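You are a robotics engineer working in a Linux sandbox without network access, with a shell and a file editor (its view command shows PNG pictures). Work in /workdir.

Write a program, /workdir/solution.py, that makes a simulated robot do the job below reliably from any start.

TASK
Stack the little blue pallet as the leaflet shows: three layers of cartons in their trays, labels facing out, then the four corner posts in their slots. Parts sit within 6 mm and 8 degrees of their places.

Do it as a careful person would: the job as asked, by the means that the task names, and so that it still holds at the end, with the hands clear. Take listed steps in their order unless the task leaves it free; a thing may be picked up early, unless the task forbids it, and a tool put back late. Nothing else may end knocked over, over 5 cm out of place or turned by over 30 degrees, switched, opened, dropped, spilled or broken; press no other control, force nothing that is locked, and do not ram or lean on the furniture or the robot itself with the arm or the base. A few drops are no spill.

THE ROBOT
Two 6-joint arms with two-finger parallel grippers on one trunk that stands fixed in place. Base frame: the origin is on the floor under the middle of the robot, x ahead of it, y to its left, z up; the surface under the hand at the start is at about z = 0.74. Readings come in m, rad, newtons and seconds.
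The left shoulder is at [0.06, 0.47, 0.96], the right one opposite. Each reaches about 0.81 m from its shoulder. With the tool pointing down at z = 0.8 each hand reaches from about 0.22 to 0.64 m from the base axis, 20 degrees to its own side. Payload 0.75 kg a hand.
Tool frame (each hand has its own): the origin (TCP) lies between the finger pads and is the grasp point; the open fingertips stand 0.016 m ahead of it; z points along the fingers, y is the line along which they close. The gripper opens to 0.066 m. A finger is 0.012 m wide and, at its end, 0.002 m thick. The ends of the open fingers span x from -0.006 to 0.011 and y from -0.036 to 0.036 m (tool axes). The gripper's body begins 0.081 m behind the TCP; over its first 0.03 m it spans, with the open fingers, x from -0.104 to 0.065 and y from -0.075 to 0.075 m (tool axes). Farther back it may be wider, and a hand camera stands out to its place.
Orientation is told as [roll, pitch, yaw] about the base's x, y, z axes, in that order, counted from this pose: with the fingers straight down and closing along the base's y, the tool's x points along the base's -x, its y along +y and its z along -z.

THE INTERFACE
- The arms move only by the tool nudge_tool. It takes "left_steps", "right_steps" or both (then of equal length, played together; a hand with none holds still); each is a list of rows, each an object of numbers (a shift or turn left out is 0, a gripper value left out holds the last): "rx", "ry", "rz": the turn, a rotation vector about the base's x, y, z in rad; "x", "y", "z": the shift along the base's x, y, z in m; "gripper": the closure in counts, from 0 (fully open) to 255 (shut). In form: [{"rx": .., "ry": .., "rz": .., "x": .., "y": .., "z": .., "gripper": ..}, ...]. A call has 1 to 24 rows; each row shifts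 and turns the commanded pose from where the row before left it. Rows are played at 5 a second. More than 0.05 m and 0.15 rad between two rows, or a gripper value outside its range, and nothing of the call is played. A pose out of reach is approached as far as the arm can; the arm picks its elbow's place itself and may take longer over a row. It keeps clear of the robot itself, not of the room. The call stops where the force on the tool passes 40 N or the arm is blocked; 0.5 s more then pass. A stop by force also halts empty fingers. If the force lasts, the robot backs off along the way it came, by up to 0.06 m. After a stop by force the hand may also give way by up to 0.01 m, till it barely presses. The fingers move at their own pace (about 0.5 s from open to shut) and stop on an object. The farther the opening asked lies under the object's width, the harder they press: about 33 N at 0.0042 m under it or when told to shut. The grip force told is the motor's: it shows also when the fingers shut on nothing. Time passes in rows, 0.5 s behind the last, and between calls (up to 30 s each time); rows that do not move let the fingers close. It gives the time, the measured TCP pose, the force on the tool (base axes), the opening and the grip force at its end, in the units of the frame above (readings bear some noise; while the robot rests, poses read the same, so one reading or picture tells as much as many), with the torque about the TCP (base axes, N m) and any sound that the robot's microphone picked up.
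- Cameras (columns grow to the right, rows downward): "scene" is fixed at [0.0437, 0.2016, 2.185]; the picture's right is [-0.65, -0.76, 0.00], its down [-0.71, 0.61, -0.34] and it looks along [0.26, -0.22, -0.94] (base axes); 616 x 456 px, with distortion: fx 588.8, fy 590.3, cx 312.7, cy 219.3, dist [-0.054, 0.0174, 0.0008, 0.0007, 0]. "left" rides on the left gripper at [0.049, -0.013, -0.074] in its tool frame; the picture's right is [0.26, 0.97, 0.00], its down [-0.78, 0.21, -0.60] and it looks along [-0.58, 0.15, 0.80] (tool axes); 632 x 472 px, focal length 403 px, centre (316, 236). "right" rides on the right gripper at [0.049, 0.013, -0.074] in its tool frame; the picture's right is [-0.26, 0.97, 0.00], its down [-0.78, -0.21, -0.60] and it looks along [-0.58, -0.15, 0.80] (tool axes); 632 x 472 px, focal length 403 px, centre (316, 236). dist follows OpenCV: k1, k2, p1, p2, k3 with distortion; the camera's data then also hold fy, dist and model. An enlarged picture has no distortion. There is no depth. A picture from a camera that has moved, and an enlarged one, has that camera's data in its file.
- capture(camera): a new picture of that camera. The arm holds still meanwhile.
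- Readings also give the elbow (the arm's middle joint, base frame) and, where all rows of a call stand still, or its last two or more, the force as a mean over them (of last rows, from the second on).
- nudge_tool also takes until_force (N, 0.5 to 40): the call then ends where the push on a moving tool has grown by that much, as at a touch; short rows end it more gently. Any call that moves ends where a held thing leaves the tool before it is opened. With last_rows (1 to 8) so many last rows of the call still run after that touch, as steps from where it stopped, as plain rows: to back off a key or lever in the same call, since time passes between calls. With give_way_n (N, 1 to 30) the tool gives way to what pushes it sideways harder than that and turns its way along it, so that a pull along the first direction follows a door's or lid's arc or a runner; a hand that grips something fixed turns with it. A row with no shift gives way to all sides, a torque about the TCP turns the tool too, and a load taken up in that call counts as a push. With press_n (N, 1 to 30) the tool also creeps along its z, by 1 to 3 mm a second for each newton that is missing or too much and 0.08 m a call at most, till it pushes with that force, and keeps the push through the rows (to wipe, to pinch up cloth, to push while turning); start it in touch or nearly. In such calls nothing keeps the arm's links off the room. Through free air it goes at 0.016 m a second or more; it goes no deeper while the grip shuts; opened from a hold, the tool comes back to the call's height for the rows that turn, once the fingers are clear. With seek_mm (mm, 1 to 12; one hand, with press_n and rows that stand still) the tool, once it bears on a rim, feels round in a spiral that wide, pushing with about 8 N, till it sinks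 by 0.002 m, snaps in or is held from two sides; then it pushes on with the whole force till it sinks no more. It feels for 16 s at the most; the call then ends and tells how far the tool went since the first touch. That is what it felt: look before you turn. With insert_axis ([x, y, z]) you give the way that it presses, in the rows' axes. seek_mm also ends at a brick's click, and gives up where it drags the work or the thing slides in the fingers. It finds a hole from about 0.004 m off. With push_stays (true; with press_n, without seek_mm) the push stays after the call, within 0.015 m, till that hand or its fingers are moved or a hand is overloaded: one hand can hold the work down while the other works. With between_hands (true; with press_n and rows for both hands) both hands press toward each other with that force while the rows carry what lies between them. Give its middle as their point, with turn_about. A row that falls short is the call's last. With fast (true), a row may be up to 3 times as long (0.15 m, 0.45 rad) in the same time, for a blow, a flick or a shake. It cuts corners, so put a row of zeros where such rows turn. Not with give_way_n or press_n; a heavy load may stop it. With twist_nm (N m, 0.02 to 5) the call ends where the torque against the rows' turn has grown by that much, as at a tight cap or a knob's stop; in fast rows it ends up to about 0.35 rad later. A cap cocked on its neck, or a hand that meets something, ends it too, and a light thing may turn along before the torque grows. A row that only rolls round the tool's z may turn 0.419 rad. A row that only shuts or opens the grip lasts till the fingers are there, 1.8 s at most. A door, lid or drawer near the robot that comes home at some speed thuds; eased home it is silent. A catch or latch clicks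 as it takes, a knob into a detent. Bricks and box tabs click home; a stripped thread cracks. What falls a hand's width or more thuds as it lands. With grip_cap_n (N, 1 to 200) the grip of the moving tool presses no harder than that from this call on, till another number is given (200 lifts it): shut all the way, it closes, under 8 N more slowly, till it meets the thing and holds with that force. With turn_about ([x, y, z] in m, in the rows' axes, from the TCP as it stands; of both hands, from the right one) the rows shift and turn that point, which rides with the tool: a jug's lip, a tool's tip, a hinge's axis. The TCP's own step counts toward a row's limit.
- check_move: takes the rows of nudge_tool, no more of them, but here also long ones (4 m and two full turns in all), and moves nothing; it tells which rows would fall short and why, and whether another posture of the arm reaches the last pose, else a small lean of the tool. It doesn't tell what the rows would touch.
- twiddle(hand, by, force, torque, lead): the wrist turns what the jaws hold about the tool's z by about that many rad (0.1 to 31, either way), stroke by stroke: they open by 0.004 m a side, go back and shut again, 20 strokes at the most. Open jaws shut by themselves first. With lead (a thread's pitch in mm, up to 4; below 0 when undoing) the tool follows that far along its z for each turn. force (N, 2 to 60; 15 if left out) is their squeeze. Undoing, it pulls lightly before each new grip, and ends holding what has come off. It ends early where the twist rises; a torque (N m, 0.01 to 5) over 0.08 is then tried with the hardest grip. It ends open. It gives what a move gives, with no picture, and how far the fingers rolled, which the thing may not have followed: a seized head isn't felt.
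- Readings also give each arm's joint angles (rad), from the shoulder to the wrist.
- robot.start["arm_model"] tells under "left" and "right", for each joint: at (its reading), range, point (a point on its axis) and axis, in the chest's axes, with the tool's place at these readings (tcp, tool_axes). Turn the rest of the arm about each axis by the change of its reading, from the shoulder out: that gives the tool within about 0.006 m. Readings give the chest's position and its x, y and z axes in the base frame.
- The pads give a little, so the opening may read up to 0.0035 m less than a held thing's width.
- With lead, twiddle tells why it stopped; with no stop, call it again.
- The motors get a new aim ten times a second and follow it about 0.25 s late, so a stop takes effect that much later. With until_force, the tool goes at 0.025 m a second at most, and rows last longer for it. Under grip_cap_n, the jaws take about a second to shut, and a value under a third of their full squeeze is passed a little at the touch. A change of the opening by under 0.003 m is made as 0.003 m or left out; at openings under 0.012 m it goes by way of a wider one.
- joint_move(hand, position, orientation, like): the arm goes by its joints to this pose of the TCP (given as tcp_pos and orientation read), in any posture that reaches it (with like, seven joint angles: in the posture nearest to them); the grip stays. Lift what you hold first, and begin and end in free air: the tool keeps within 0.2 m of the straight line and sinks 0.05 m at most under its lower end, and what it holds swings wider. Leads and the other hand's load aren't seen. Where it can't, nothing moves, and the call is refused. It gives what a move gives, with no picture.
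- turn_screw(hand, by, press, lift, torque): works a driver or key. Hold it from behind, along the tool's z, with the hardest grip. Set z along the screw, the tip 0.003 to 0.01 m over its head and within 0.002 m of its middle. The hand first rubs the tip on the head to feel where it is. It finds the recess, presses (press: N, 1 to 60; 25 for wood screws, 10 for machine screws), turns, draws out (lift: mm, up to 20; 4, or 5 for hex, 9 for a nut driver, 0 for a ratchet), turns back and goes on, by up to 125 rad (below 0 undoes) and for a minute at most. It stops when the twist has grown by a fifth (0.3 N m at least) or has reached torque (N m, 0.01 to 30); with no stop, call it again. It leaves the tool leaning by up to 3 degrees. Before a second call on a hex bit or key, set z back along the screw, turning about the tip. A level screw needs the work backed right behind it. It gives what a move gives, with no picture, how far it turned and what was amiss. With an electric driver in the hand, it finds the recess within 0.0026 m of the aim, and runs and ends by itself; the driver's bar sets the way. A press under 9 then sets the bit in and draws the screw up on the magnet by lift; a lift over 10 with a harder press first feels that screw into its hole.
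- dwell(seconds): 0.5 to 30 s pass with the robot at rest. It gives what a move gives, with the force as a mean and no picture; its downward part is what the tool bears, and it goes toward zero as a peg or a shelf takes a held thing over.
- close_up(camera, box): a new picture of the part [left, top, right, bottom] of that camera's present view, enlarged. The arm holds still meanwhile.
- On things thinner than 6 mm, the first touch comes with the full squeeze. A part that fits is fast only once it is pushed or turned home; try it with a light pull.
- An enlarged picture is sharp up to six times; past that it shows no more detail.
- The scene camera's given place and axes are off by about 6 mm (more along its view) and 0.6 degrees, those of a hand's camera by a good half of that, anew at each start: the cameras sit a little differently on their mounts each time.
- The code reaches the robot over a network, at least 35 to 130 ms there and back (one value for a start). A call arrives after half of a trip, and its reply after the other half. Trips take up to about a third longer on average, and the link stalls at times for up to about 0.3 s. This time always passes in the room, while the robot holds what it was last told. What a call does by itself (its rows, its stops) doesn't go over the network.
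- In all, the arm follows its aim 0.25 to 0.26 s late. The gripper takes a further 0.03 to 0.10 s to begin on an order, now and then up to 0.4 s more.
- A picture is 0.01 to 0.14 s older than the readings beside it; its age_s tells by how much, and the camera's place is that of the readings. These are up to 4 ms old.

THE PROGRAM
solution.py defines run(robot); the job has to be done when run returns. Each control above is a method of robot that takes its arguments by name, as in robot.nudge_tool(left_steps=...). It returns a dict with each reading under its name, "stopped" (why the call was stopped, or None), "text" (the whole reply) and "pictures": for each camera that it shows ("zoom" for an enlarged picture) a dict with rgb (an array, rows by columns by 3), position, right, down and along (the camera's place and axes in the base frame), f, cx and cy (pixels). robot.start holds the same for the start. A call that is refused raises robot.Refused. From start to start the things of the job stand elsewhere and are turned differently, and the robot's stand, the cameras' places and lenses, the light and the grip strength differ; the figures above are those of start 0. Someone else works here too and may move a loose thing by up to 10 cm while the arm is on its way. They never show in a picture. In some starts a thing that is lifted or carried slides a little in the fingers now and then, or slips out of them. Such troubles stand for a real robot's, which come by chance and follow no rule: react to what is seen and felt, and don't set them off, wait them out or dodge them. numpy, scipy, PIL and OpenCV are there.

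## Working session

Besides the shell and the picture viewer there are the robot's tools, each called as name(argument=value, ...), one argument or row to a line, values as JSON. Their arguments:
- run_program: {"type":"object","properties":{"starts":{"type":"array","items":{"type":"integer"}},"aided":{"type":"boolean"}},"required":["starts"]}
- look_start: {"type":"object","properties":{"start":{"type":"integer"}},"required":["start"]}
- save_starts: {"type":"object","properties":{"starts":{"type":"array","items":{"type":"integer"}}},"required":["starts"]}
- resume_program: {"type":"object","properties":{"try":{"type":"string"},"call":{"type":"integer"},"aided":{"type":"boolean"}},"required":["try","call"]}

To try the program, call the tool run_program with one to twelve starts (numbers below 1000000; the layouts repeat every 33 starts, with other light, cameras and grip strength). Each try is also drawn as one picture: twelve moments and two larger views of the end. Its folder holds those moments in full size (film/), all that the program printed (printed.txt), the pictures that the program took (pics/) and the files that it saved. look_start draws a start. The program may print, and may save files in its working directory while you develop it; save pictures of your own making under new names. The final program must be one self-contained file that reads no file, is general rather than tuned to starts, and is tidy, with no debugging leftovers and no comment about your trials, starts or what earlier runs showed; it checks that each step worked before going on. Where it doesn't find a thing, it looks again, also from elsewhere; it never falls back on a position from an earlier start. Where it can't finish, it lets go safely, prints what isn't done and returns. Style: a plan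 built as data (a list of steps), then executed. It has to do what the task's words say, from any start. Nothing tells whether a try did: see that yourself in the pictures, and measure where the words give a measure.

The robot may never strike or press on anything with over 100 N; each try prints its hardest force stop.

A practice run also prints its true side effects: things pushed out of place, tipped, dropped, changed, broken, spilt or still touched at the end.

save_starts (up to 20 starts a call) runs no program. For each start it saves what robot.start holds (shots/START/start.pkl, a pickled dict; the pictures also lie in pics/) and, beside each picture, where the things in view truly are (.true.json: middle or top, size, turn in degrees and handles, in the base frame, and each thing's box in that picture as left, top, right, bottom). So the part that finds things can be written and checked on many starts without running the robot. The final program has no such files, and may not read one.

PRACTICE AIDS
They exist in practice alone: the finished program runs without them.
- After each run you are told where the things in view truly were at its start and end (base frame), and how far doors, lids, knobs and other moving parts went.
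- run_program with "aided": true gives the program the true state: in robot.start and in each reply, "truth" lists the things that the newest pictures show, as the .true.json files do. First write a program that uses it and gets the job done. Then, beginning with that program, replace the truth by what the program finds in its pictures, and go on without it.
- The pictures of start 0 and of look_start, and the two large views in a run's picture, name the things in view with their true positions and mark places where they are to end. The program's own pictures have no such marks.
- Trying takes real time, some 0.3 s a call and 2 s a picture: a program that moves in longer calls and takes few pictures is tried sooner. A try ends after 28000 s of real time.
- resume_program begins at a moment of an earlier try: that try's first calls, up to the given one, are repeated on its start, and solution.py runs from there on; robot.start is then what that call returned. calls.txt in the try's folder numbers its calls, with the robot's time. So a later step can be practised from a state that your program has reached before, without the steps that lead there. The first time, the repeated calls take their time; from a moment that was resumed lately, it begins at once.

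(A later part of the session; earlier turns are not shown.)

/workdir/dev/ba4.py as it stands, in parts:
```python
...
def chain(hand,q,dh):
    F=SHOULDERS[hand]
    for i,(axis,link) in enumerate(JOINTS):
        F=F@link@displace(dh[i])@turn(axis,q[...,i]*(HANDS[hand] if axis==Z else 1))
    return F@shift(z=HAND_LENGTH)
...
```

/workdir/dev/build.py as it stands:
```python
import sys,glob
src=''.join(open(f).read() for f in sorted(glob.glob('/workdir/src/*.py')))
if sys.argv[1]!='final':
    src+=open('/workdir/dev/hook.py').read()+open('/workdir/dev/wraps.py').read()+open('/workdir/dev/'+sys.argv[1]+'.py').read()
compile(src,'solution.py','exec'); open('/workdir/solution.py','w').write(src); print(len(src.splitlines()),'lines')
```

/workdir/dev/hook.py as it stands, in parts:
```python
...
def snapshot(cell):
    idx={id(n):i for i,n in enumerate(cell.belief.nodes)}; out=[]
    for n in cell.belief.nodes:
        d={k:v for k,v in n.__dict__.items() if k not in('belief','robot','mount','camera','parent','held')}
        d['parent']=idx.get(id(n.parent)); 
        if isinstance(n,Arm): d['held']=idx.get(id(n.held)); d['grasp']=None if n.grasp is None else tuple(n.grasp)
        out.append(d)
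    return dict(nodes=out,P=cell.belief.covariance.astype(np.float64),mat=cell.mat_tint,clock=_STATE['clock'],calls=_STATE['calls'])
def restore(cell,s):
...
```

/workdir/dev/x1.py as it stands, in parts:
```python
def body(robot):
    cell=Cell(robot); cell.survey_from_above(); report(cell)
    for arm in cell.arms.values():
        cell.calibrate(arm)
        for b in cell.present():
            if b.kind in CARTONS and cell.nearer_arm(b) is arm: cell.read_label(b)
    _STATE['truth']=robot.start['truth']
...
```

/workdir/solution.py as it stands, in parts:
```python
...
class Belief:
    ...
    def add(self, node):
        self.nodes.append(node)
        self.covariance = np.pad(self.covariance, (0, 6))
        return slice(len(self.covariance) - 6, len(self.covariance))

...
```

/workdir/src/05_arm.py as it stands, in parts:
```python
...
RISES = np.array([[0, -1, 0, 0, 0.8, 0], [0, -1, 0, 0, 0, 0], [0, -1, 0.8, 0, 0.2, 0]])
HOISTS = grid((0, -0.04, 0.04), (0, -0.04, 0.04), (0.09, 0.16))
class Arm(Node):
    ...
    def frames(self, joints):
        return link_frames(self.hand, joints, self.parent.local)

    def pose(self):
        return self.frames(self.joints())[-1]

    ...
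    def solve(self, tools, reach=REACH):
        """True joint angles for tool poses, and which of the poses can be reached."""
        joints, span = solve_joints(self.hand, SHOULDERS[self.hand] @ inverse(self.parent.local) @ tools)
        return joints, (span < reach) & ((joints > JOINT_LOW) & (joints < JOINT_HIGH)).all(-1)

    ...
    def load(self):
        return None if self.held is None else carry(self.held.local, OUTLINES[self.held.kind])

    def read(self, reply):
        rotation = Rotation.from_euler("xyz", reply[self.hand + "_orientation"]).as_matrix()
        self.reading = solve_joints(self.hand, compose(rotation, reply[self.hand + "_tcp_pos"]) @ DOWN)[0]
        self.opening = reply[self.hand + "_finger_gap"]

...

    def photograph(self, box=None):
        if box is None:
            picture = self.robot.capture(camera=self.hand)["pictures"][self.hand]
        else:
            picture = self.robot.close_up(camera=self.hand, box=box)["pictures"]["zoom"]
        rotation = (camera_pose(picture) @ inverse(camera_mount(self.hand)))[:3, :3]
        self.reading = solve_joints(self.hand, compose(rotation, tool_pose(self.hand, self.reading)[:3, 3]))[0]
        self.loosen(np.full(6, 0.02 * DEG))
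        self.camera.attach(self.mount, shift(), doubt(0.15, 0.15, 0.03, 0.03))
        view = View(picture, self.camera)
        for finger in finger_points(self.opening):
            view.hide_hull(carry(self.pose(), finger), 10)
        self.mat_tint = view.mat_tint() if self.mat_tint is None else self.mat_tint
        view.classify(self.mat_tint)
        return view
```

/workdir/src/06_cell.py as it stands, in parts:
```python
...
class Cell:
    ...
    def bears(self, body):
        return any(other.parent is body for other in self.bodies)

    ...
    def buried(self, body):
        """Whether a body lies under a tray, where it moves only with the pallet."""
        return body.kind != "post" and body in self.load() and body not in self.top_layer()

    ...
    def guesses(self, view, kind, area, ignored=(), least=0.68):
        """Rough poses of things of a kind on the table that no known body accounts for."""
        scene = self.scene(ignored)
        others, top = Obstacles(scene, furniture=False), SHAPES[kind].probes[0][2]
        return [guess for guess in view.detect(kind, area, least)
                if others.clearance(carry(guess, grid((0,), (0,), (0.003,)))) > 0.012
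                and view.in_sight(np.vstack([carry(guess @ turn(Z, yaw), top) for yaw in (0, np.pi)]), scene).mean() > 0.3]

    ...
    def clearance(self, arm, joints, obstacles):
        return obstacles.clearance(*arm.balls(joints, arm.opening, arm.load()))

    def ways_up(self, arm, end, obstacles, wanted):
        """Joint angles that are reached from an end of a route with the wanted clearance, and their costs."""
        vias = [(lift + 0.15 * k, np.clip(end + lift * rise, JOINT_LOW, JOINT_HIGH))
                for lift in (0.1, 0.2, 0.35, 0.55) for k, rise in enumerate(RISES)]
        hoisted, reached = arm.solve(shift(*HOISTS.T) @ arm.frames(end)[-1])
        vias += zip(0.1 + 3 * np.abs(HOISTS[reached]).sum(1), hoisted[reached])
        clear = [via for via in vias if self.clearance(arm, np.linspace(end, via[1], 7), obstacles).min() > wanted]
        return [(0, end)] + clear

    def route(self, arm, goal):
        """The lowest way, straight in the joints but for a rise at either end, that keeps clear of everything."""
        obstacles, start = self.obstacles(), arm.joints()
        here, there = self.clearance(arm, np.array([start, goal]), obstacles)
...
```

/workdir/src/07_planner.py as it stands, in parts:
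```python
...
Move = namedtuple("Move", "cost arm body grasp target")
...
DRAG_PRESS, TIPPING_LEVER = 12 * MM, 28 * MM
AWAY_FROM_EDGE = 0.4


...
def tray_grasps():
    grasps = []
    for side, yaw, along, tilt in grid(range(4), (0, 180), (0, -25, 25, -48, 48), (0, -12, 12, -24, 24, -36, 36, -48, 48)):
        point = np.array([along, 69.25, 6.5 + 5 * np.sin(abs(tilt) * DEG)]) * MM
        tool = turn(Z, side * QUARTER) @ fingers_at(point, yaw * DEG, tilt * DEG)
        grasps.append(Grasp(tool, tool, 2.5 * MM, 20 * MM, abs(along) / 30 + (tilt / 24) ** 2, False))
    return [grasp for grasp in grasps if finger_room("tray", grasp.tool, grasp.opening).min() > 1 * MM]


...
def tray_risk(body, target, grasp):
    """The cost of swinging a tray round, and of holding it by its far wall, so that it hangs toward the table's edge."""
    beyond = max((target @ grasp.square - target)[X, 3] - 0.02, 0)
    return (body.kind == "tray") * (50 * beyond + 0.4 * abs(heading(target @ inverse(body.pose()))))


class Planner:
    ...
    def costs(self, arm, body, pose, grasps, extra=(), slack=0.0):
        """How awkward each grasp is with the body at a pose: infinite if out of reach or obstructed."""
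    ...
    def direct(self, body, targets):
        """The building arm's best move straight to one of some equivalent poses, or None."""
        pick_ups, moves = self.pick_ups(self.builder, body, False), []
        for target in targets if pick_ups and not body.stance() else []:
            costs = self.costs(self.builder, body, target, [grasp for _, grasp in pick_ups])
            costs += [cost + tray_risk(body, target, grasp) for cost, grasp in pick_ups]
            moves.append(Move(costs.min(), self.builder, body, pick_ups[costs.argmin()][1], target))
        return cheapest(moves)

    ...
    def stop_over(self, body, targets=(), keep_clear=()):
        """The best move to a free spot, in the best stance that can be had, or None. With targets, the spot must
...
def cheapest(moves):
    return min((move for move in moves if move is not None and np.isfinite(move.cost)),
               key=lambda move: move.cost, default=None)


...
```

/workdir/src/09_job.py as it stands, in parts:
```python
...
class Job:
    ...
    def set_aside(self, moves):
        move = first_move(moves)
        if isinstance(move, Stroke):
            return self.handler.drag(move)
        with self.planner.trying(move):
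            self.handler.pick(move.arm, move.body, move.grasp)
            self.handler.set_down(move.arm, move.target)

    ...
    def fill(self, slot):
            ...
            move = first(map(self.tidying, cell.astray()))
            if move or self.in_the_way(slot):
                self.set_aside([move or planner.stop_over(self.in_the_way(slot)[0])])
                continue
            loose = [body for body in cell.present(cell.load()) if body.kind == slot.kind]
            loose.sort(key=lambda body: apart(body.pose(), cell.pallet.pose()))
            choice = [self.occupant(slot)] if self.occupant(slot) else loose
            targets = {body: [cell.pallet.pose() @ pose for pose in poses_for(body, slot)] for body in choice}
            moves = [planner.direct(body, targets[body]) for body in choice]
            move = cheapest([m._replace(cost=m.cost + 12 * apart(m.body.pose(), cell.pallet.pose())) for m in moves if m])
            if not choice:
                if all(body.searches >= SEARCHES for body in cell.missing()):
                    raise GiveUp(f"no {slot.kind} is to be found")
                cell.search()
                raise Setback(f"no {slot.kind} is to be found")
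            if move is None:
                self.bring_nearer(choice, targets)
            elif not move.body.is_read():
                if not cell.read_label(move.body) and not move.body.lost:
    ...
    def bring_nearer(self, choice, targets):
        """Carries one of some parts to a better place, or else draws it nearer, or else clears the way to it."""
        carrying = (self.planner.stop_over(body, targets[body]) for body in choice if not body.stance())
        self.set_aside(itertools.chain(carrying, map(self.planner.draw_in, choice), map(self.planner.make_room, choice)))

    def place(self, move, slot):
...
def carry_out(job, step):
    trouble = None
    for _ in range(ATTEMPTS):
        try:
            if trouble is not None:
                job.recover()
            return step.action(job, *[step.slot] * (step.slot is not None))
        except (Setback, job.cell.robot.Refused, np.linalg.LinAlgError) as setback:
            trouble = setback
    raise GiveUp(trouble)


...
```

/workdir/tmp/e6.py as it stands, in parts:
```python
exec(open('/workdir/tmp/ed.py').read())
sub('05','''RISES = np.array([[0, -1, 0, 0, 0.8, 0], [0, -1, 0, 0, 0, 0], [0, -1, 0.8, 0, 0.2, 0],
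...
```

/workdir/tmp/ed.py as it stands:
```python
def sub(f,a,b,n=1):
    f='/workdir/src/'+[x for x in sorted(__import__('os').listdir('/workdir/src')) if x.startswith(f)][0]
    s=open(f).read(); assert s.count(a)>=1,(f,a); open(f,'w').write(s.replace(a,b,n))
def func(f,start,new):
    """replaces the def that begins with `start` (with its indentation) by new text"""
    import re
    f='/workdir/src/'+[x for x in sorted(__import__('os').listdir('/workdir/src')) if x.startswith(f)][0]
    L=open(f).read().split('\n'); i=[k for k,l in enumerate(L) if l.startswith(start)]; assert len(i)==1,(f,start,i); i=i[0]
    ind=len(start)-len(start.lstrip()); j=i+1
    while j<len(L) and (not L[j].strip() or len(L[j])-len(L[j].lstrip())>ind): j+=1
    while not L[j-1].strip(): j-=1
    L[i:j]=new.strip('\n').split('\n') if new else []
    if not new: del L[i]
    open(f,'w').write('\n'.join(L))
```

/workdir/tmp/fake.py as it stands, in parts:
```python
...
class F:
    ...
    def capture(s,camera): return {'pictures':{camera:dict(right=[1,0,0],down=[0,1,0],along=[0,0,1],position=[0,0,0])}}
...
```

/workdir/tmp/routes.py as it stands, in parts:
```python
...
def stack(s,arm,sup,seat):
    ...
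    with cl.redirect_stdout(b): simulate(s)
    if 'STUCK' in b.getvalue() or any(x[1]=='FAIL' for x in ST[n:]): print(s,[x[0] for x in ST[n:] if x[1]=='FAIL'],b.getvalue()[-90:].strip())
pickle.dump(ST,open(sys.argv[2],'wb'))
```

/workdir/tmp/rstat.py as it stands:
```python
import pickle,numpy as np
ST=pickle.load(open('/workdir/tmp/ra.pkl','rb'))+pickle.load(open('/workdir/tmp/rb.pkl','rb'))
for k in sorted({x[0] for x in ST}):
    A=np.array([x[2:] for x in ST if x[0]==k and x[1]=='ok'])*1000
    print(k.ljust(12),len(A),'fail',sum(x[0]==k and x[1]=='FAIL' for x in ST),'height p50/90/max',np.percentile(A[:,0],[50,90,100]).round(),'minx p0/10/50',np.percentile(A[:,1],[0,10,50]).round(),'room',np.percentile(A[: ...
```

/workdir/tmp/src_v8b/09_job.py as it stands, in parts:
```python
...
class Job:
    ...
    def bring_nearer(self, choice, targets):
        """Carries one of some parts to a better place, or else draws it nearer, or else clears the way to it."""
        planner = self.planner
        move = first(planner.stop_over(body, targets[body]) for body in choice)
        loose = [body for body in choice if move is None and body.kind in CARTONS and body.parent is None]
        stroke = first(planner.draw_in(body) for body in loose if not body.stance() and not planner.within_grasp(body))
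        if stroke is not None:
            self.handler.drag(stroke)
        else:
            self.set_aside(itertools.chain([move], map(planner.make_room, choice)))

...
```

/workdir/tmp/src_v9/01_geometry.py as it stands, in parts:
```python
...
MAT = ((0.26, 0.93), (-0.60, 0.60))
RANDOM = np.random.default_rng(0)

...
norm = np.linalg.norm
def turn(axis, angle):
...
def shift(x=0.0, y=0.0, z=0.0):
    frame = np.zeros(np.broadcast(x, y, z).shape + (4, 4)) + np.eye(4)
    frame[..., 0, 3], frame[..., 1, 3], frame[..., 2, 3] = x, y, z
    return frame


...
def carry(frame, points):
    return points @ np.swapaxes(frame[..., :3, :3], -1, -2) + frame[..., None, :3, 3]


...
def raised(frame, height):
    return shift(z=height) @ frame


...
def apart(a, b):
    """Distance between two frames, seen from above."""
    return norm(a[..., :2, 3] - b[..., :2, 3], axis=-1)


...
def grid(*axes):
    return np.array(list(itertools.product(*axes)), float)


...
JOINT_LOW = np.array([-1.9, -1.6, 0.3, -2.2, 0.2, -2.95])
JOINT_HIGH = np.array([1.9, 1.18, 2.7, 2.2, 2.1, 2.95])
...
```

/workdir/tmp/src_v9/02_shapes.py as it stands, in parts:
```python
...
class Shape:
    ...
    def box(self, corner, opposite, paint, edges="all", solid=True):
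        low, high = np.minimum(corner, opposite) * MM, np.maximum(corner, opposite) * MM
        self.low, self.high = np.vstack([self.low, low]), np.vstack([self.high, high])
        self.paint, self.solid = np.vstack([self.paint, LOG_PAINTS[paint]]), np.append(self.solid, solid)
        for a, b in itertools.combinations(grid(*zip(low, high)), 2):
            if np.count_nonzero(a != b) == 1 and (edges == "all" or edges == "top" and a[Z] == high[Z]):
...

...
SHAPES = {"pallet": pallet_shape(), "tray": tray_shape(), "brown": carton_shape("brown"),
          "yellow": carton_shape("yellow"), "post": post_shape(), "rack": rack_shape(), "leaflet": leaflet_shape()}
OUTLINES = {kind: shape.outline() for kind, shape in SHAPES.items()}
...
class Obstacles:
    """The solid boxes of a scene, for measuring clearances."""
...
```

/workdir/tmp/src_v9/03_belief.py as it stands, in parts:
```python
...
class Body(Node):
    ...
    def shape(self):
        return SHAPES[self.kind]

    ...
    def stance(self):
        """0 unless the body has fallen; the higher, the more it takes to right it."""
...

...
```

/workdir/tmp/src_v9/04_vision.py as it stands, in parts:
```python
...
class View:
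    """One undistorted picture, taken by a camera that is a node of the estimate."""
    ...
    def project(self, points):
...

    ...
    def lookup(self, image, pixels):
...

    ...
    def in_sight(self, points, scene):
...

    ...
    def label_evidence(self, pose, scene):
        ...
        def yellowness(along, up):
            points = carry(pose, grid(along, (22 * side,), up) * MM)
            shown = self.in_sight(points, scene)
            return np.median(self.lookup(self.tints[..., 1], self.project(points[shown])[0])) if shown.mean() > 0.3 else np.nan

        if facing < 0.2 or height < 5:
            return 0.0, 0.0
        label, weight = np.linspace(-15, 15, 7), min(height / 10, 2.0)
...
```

```bash
cd /workdir; cat > tmp/e7.py <<'E'
exec(open('/workdir/tmp/ed.py').read())
func('06','    def ways_up(','''    def ways_up(self, arm, end, obstacles, wanted):
        """Joint angles that are reached from an end of a route with the wanted clearance, and their costs.
        A load had better not be swung out toward the table's edge."""
        tool = arm.frames(end)[-1]
        vias = [(lift + 0.15 * k, np.clip(end + lift * rise, JOINT_LOW, JOINT_HIGH))
                for lift in (0.1, 0.2, 0.35, 0.55) for k, rise in enumerate(RISES)]
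        hoisted, reached = arm.solve(shift(*HOISTS.T) @ tool)
        vias += zip(0.1 + 3 * np.abs(HOISTS[reached]).sum(1), hoisted[reached])
        safe = min(tool[X, 3], AWAY_FROM_EDGE) if arm.held else -np.inf
        return [(0, end)] + [(cost + 6 * max(0, safe - arm.frames(via)[-1][X, 3]), via) for cost, via in vias
                             if self.clearance(arm, np.linspace(end, via, 7), obstacles).min() > wanted]
''')
sub('07','AWAY_FROM_EDGE = 0.4\n','')
sub('01','RANDOM =','AWAY_FROM_EDGE = 0.4\nRANDOM =')
E
python tmp/e7.py; python tmp/w3.py
sed -i "s/^    if 'STUCK' in b.getvalue()/    [print(s,x) for x in ST[n:] if x[1]=='ok' and (x[4]<.007 or x[3]<.25)]\n&/" tmp/routes.py
(timeout 560 python tmp/routes.py "range(0,33,2)" tmp/ra.pkl & timeout 560 python tmp/routes.py "range(1,33,2)" tmp/rb.pkl; wait) | sed 's/np.float64//g' | cut -c1-110; python tmp/rstat.py
```

```text
032_start2704 from [ 0.56 -0.26] pallet [ 0.38 -0.11  0.75] slot [ 0.29 -0.05]
  ok [[0.59, -0.26, 0.89], [0.46, -0.13, 0.92], [0.28, -0.04, 0.94]] room 9.152968924365812 0.2s
032_start2704 from [ 0.45 -0.31] pallet [ 0.38 -0.11  0.75] slot [ 0.29 -0.05]
  ok [[0.39, -0.32, 0.9], [0.36, -0.19, 0.93], [0.24, -0.08, 0.94]] room 11.353071812093306 0.4s
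032_start3094 from [ 0.45 -0.35] pallet [ 0.37 -0.1   0.75] slot [ 0.28 -0.05]
  ok [[0.39, -0.37, 0.93], [0.35, -0.22, 0.94], [0.23, -0.08, 0.94]] room 11.35307181209232 0.3s
8 ('post', 'ok', (0.11232232804383413), (0.24979759647534855), (0.011353071812101535))
10 ('stack-brown', 'ok', (0.21683991819830173), (0.4281448915048345), (0.0003297055437950886))
down-brown   264 fail 0 height p50/90/max [ 56. 242. 338.] minx p0/10/50 [285. 309. 339.] room [ 8.2 16.9 32.1]
down-post    23 fail 0 height p50/90/max [ 93. 131. 370.] minx p0/10/50 [426. 427. 559.] room [11.5 11.5 11.5]
down-tray    75 fail 0 height p50/90/max [ 94. 225. 343.] minx p0/10/50 [355. 378. 380.] room [14.4 19.3 29.8]
post         132 fail 0 height p50/90/max [116. 222. 338.] minx p0/10/50 [250. 271. 383.] room [ 7.7  9.5 11.4]
stack-brown  396 fail 0 height p50/90/max [207. 234. 300.] minx p0/10/50 [273. 322. 349.] room [ 0.3 18.7 31.2]
stack-tray   99 fail 0 height p50/90/max [173. 258. 299.] minx p0/10/50 [336. 353. 380.] room [14.  20.2 30. ]
```

```bash
cd /workdir; python dev/build.py final; cat > tmp/lint.py <<'E'
import ast,re,collections
src=open('/workdir/solution.py').read(); t=ast.parse(src)
words=collections.Counter(re.findall(r'[A-Za-z_]\w*',src))
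names=set()
for n in ast.walk(t):
    if isinstance(n,(ast.FunctionDef,ast.ClassDef)): names.add(n.name)
    elif isinstance(n,ast.Name) and isinstance(n.ctx,ast.Store): names.add(n.id)
    elif isinstance(n,ast.Attribute) and isinstance(n.ctx,ast.Store): names.add(n.attr)
    elif isinstance(n,ast.alias): names.add((n.asname or n.name).split('.')[0])
print('once:',[n for n in names if words[n]<2])
for f in ast.walk(t):
    if isinstance(f,ast.FunctionDef):
        st={n.id for n in ast.walk(f) if isinstance(n,ast.Name) and isinstance(n.ctx,ast.Store)}|{a.arg for a in f.args.args}
        ld={n.id for n in ast.walk(f) if isinstance(n,ast.Name) and isinstance(n.ctx,ast.Load)}
        if st-ld-{'_','self'}: print('unused in',f.name,st-ld-{'_','self'})
import builtins
glob={n.name for n in t.body if isinstance(n,(ast.FunctionDef,ast.ClassDef))}|names|{a.arg for f in ast.walk(t) if isinstance(f,(ast.FunctionDef,ast.Lambda)) for a in f.args.args+f.args.kwonlyargs+[x for x in (f.args.vararg,f.args.kwarg) if x]}|{h.name for h in ast.walk(t) if isinstance(h,ast.ExceptHandler)}
print('undefined:',{n.id for n in ast.walk(t) if isinstance(n,ast.Name) and n.id not in glob and not hasattr(builtins,n.id)})
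for i,l in enumerate(src.splitlines(),1):
    if len(l)>120: print(i,len(l),l.strip()[:150])
E
python tmp/lint.py
```

```text
2396 lines
once: []
undefined: set()
332 121 return [[raised(frame, -carry(frame, OUTLINES[kind])[:, Z].min()) for frame in rank] for rank in [[shift()], *ranks]]
355 122 return any(np.array_equal(other.high, shape.high) and norm((there - pose) @ middle) < 0.012 for other, there in scene)
805 127 return np.median(self.lookup(self.tints[..., 1], self.project(points[shown])[0])) if shown.mean() > 0.3 else np.nan
1206 123 and view.in_sight(np.vstack([carry(guess @ turn(Z, yaw), top) for yaw in (0, np.pi)]), scene).mean() > 0.3]
1301 121 view = View(self.robot.close_up(camera="scene", box=box.astype(int).tolist())["pictures"]["zoom"], self.overhead)
1555 123 for side, yaw, along, tilt in grid(range(4), (0, 180), (0, -25, 25, -48, 48), (0, -12, 12, -24, 24, -36, 36, -48, 48)):
1597 121 """The cost of swinging a tray round, and of holding it by its far wall, so that it hangs toward the table's edge."""
1704 122 yield Move(there.min() + costs[k] + onward + tray_risk(body, spots[k], grasp), arm, body, grasp, spots[k])
1760 126 stay = [other for other in self.cell.load() if not body.stance() or self.cell.bears(other) or self.cell.buried(other)]
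1846 121 taking = min((self.costs(arm, carton, goal, plain, slack=-0.008) + [grasp.cost for grasp in plain]).min()
2052 122 poses = np.array([shift(*share * across, height) @ tool for share, height in grid((1, 0.7, 0.3, 0), (0.1, 0.07))])
2281 122 move = cheapest([m._replace(cost=m.cost + 12 * apart(m.body.pose(), cell.pallet.pose())) for m in moves if m])
2311 121 self.set_aside(itertools.chain(carrying, map(self.planner.draw_in, choice), map(self.planner.make_room, choice)))
2325 123 """Gets the hands empty and up after a setback, finds what has dropped, and sees whether the stack has suffered."""
```

```bash
cd /workdir; cat > tmp/e8.py <<'E'
exec(open('/workdir/tmp/ed.py').read())
sub('02','''    return [[raised(frame, -carry(frame, OUTLINES[kind])[:, Z].min()) for frame in rank] for rank in [[shift()], *ranks]]''',
'''    return [[raised(frame, -carry(frame, OUTLINES[kind])[:, Z].min()) for frame in rank]
            for rank in [[shift()], *ranks]]''')
sub('02','''    return any(np.array_equal(other.high, shape.high) and norm((there - pose) @ middle) < 0.012 for other, there in scene)''',
'''    return any(norm((there - pose) @ middle) < 0.012 for other, there in scene
               if np.array_equal(other.high, shape.high))''')
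sub('04_','''            shown = self.in_sight(points, scene)
            return np.median(self.lookup(self.tints[..., 1], self.project(points[shown])[0])) if shown.mean() > 0.3 else np.nan
''','''            shown = self.in_sight(points, scene)
            if shown.mean() <= 0.3:
                return np.nan
            return np.median(self.lookup(self.tints[..., 1], self.project(points[shown])[0]))
''')
sub('06','''        others, top = Obstacles(scene, furniture=False), SHAPES[kind].probes[0][2]
''','''        others, half = Obstacles(scene, furniture=False), SHAPES[kind].probes[0][2]
        top = np.vstack([half, half * [-1, -1, 1]])
''')
sub('06','''view.in_sight(np.vstack([carry(guess @ turn(Z, yaw), top) for yaw in (0, np.pi)]), scene).mean() > 0.3]''','''view.in_sight(carry(guess, top), scene).mean() > 0.3]''')
sub('06','''        view = View(self.robot.close_up(camera="scene", box=box.astype(int).tolist())["pictures"]["zoom"], self.overhead)
''','''        reply = self.robot.close_up(camera="scene", box=box.astype(int).tolist())
        view = View(reply["pictures"]["zoom"], self.overhead)
''')
sub('07','''    grasps = []
    for side, yaw, along, tilt in grid(range(4), (0, 180), (0, -25, 25, -48, 48), (0, -12, 12, -24, 24, -36, 36, -48, 48)):
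''','''    grasps = []
    for side, yaw, along, tilt in grid(range(4), (0, 180), (0, -25, 25, -48, 48),
                                       (0, -12, 12, -24, 24, -36, 36, -48, 48)):
''')
sub('07','''"""The cost of swinging a tray round, and of holding it by its far wall, so that it hangs toward the table's edge."""''','''"""The cost of swinging a tray round, and of letting it hang from the hand toward the table's edge."""''')
sub('07','''                yield Move(there.min() + costs[k] + onward + tray_risk(body, spots[k], grasp), arm, body, grasp, spots[k])
''','''                total = there.min() + costs[k] + onward + tray_risk(body, spots[k], grasp)
                yield Move(total, arm, body, grasp, spots[k])
''')
sub('07','''        stay = [other for other in self.cell.load() if not body.stance() or self.cell.bears(other) or self.cell.buried(other)]
''','''        stay = [other for other in self.cell.load()
                if not body.stance() or self.cell.bears(other) or self.cell.buried(other)]
''')
sub('07','''                taking = min((self.costs(arm, carton, goal, plain, slack=-0.008) + [grasp.cost for grasp in plain]).min()
                             for arm in self.cell.arms.values())
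''','''                taking = np.min([self.costs(arm, carton, goal, plain, slack=-0.008) + [grasp.cost for grasp in plain]
                                 for arm in self.cell.arms.values()])
''')
sub('08','''        poses = np.array([shift(*share * across, height) @ tool for share, height in grid((1, 0.7, 0.3, 0), (0.1, 0.07))])
        joints, reached = arm.solve(poses)
''','''        steps = np.array([shift(*share * across, height) for share, height in grid((1, 0.7, 0.3, 0), (0.1, 0.07))])
        joints, reached = arm.solve(steps @ tool)
''')
sub('09','''            moves = [planner.direct(body, targets[body]) for body in choice]
            move = cheapest([m._replace(cost=m.cost + 12 * apart(m.body.pose(), cell.pallet.pose())) for m in moves if m])
''','''            move = cheapest(planner.direct(body, targets[body]) for body in choice)
''')
sub('07','''        """The building arm's best move straight to one of some equivalent poses, or None."""
        pick_ups, moves = self.pick_ups(self.builder, body, False), []
''','''        """The building arm's best move straight to one of some equivalent poses on the pallet, or None."""
        pick_ups, moves = self.pick_ups(self.builder, body, False), []
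        haul = 12 * apart(body.pose(), self.cell.pallet.pose())
''')
sub('07','costs += [cost + tray_risk(body, target, grasp) for','costs += [cost + haul + tray_risk(body, target, grasp) for')
sub('09','''        carrying = (self.planner.stop_over(body, targets[body]) for body in choice if not body.stance())
        self.set_aside(itertools.chain(carrying, map(self.planner.draw_in, choice), map(self.planner.make_room, choice)))
''','''        planner = self.planner
        carrying = (planner.stop_over(body, targets[body]) for body in choice if not body.stance())
        self.set_aside(itertools.chain(carrying, map(planner.draw_in, choice), map(planner.make_room, choice)))
''')
sub('09','''"""Gets the hands empty and up after a setback, finds what has dropped, and sees whether the stack has suffered."""''','''"""Gets the hands empty and up after a setback, finds what has dropped, and checks the stack."""''')
sub('09','job.cell.robot.Refused, np.linalg.LinAlgError)','job.cell.robot.Refused, ValueError)')
sub('05','''    def photograph(self, box=None):
        if box is None:
            picture = self.robot.capture(camera=self.hand)["pictures"][self.hand]
        else:
            picture = self.robot.close_up(camera=self.hand, box=box)["pictures"]["zoom"]
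''','''    def photograph(self):
        picture = self.robot.capture(camera=self.hand)["pictures"][self.hand]
''')
E
python tmp/e8.py; grep -n "photograph(" src/*; grep -n "\.direct(" src/*; python dev/build.py final; python tmp/lint.py; timeout 300 python dev/sim.py "[2,7,29]" | cut -c1-150; python dev/build.py full
```

```text
src/05_arm.py:168:    def photograph(self):
src/06_cell.py:231:        view = arm.photograph()
src/06_cell.py:374:                roughs, middle = use(arm.photograph())
src/06_cell.py:417:                view = arm.photograph()
src/08_skills.py:93:        body, view = arm.held, arm.photograph()
src/09_job.py:120:            move = cheapest(planner.direct(body, targets[body]) for body in choice)
2403 lines
once: []
undefined: set()
2 lost0 r0.466 ~rb10 ~rb11 > > ~lt3 ~ry6 ~lt5 ~lb16 ~lb15 ~lb12 ~lb13 ~rp21R n 31 t10
7 lost0 r0.489 ~rb11 > ~lb17 ~lb16 ~lt3 ~lt5 ~lb15 ~lb14 ~lb13 ~lb12 ~rp21R n 30 t17
29 lost0 r0.465 ~rt4 ~ry6 ~rb10 ~rb14 > ~lt3 ~ry9 ~lt5 ~lb16 ~lb15 ~lb11 ~lb12 ~rp18R ~rp21R n 33 t12
2545 lines
```

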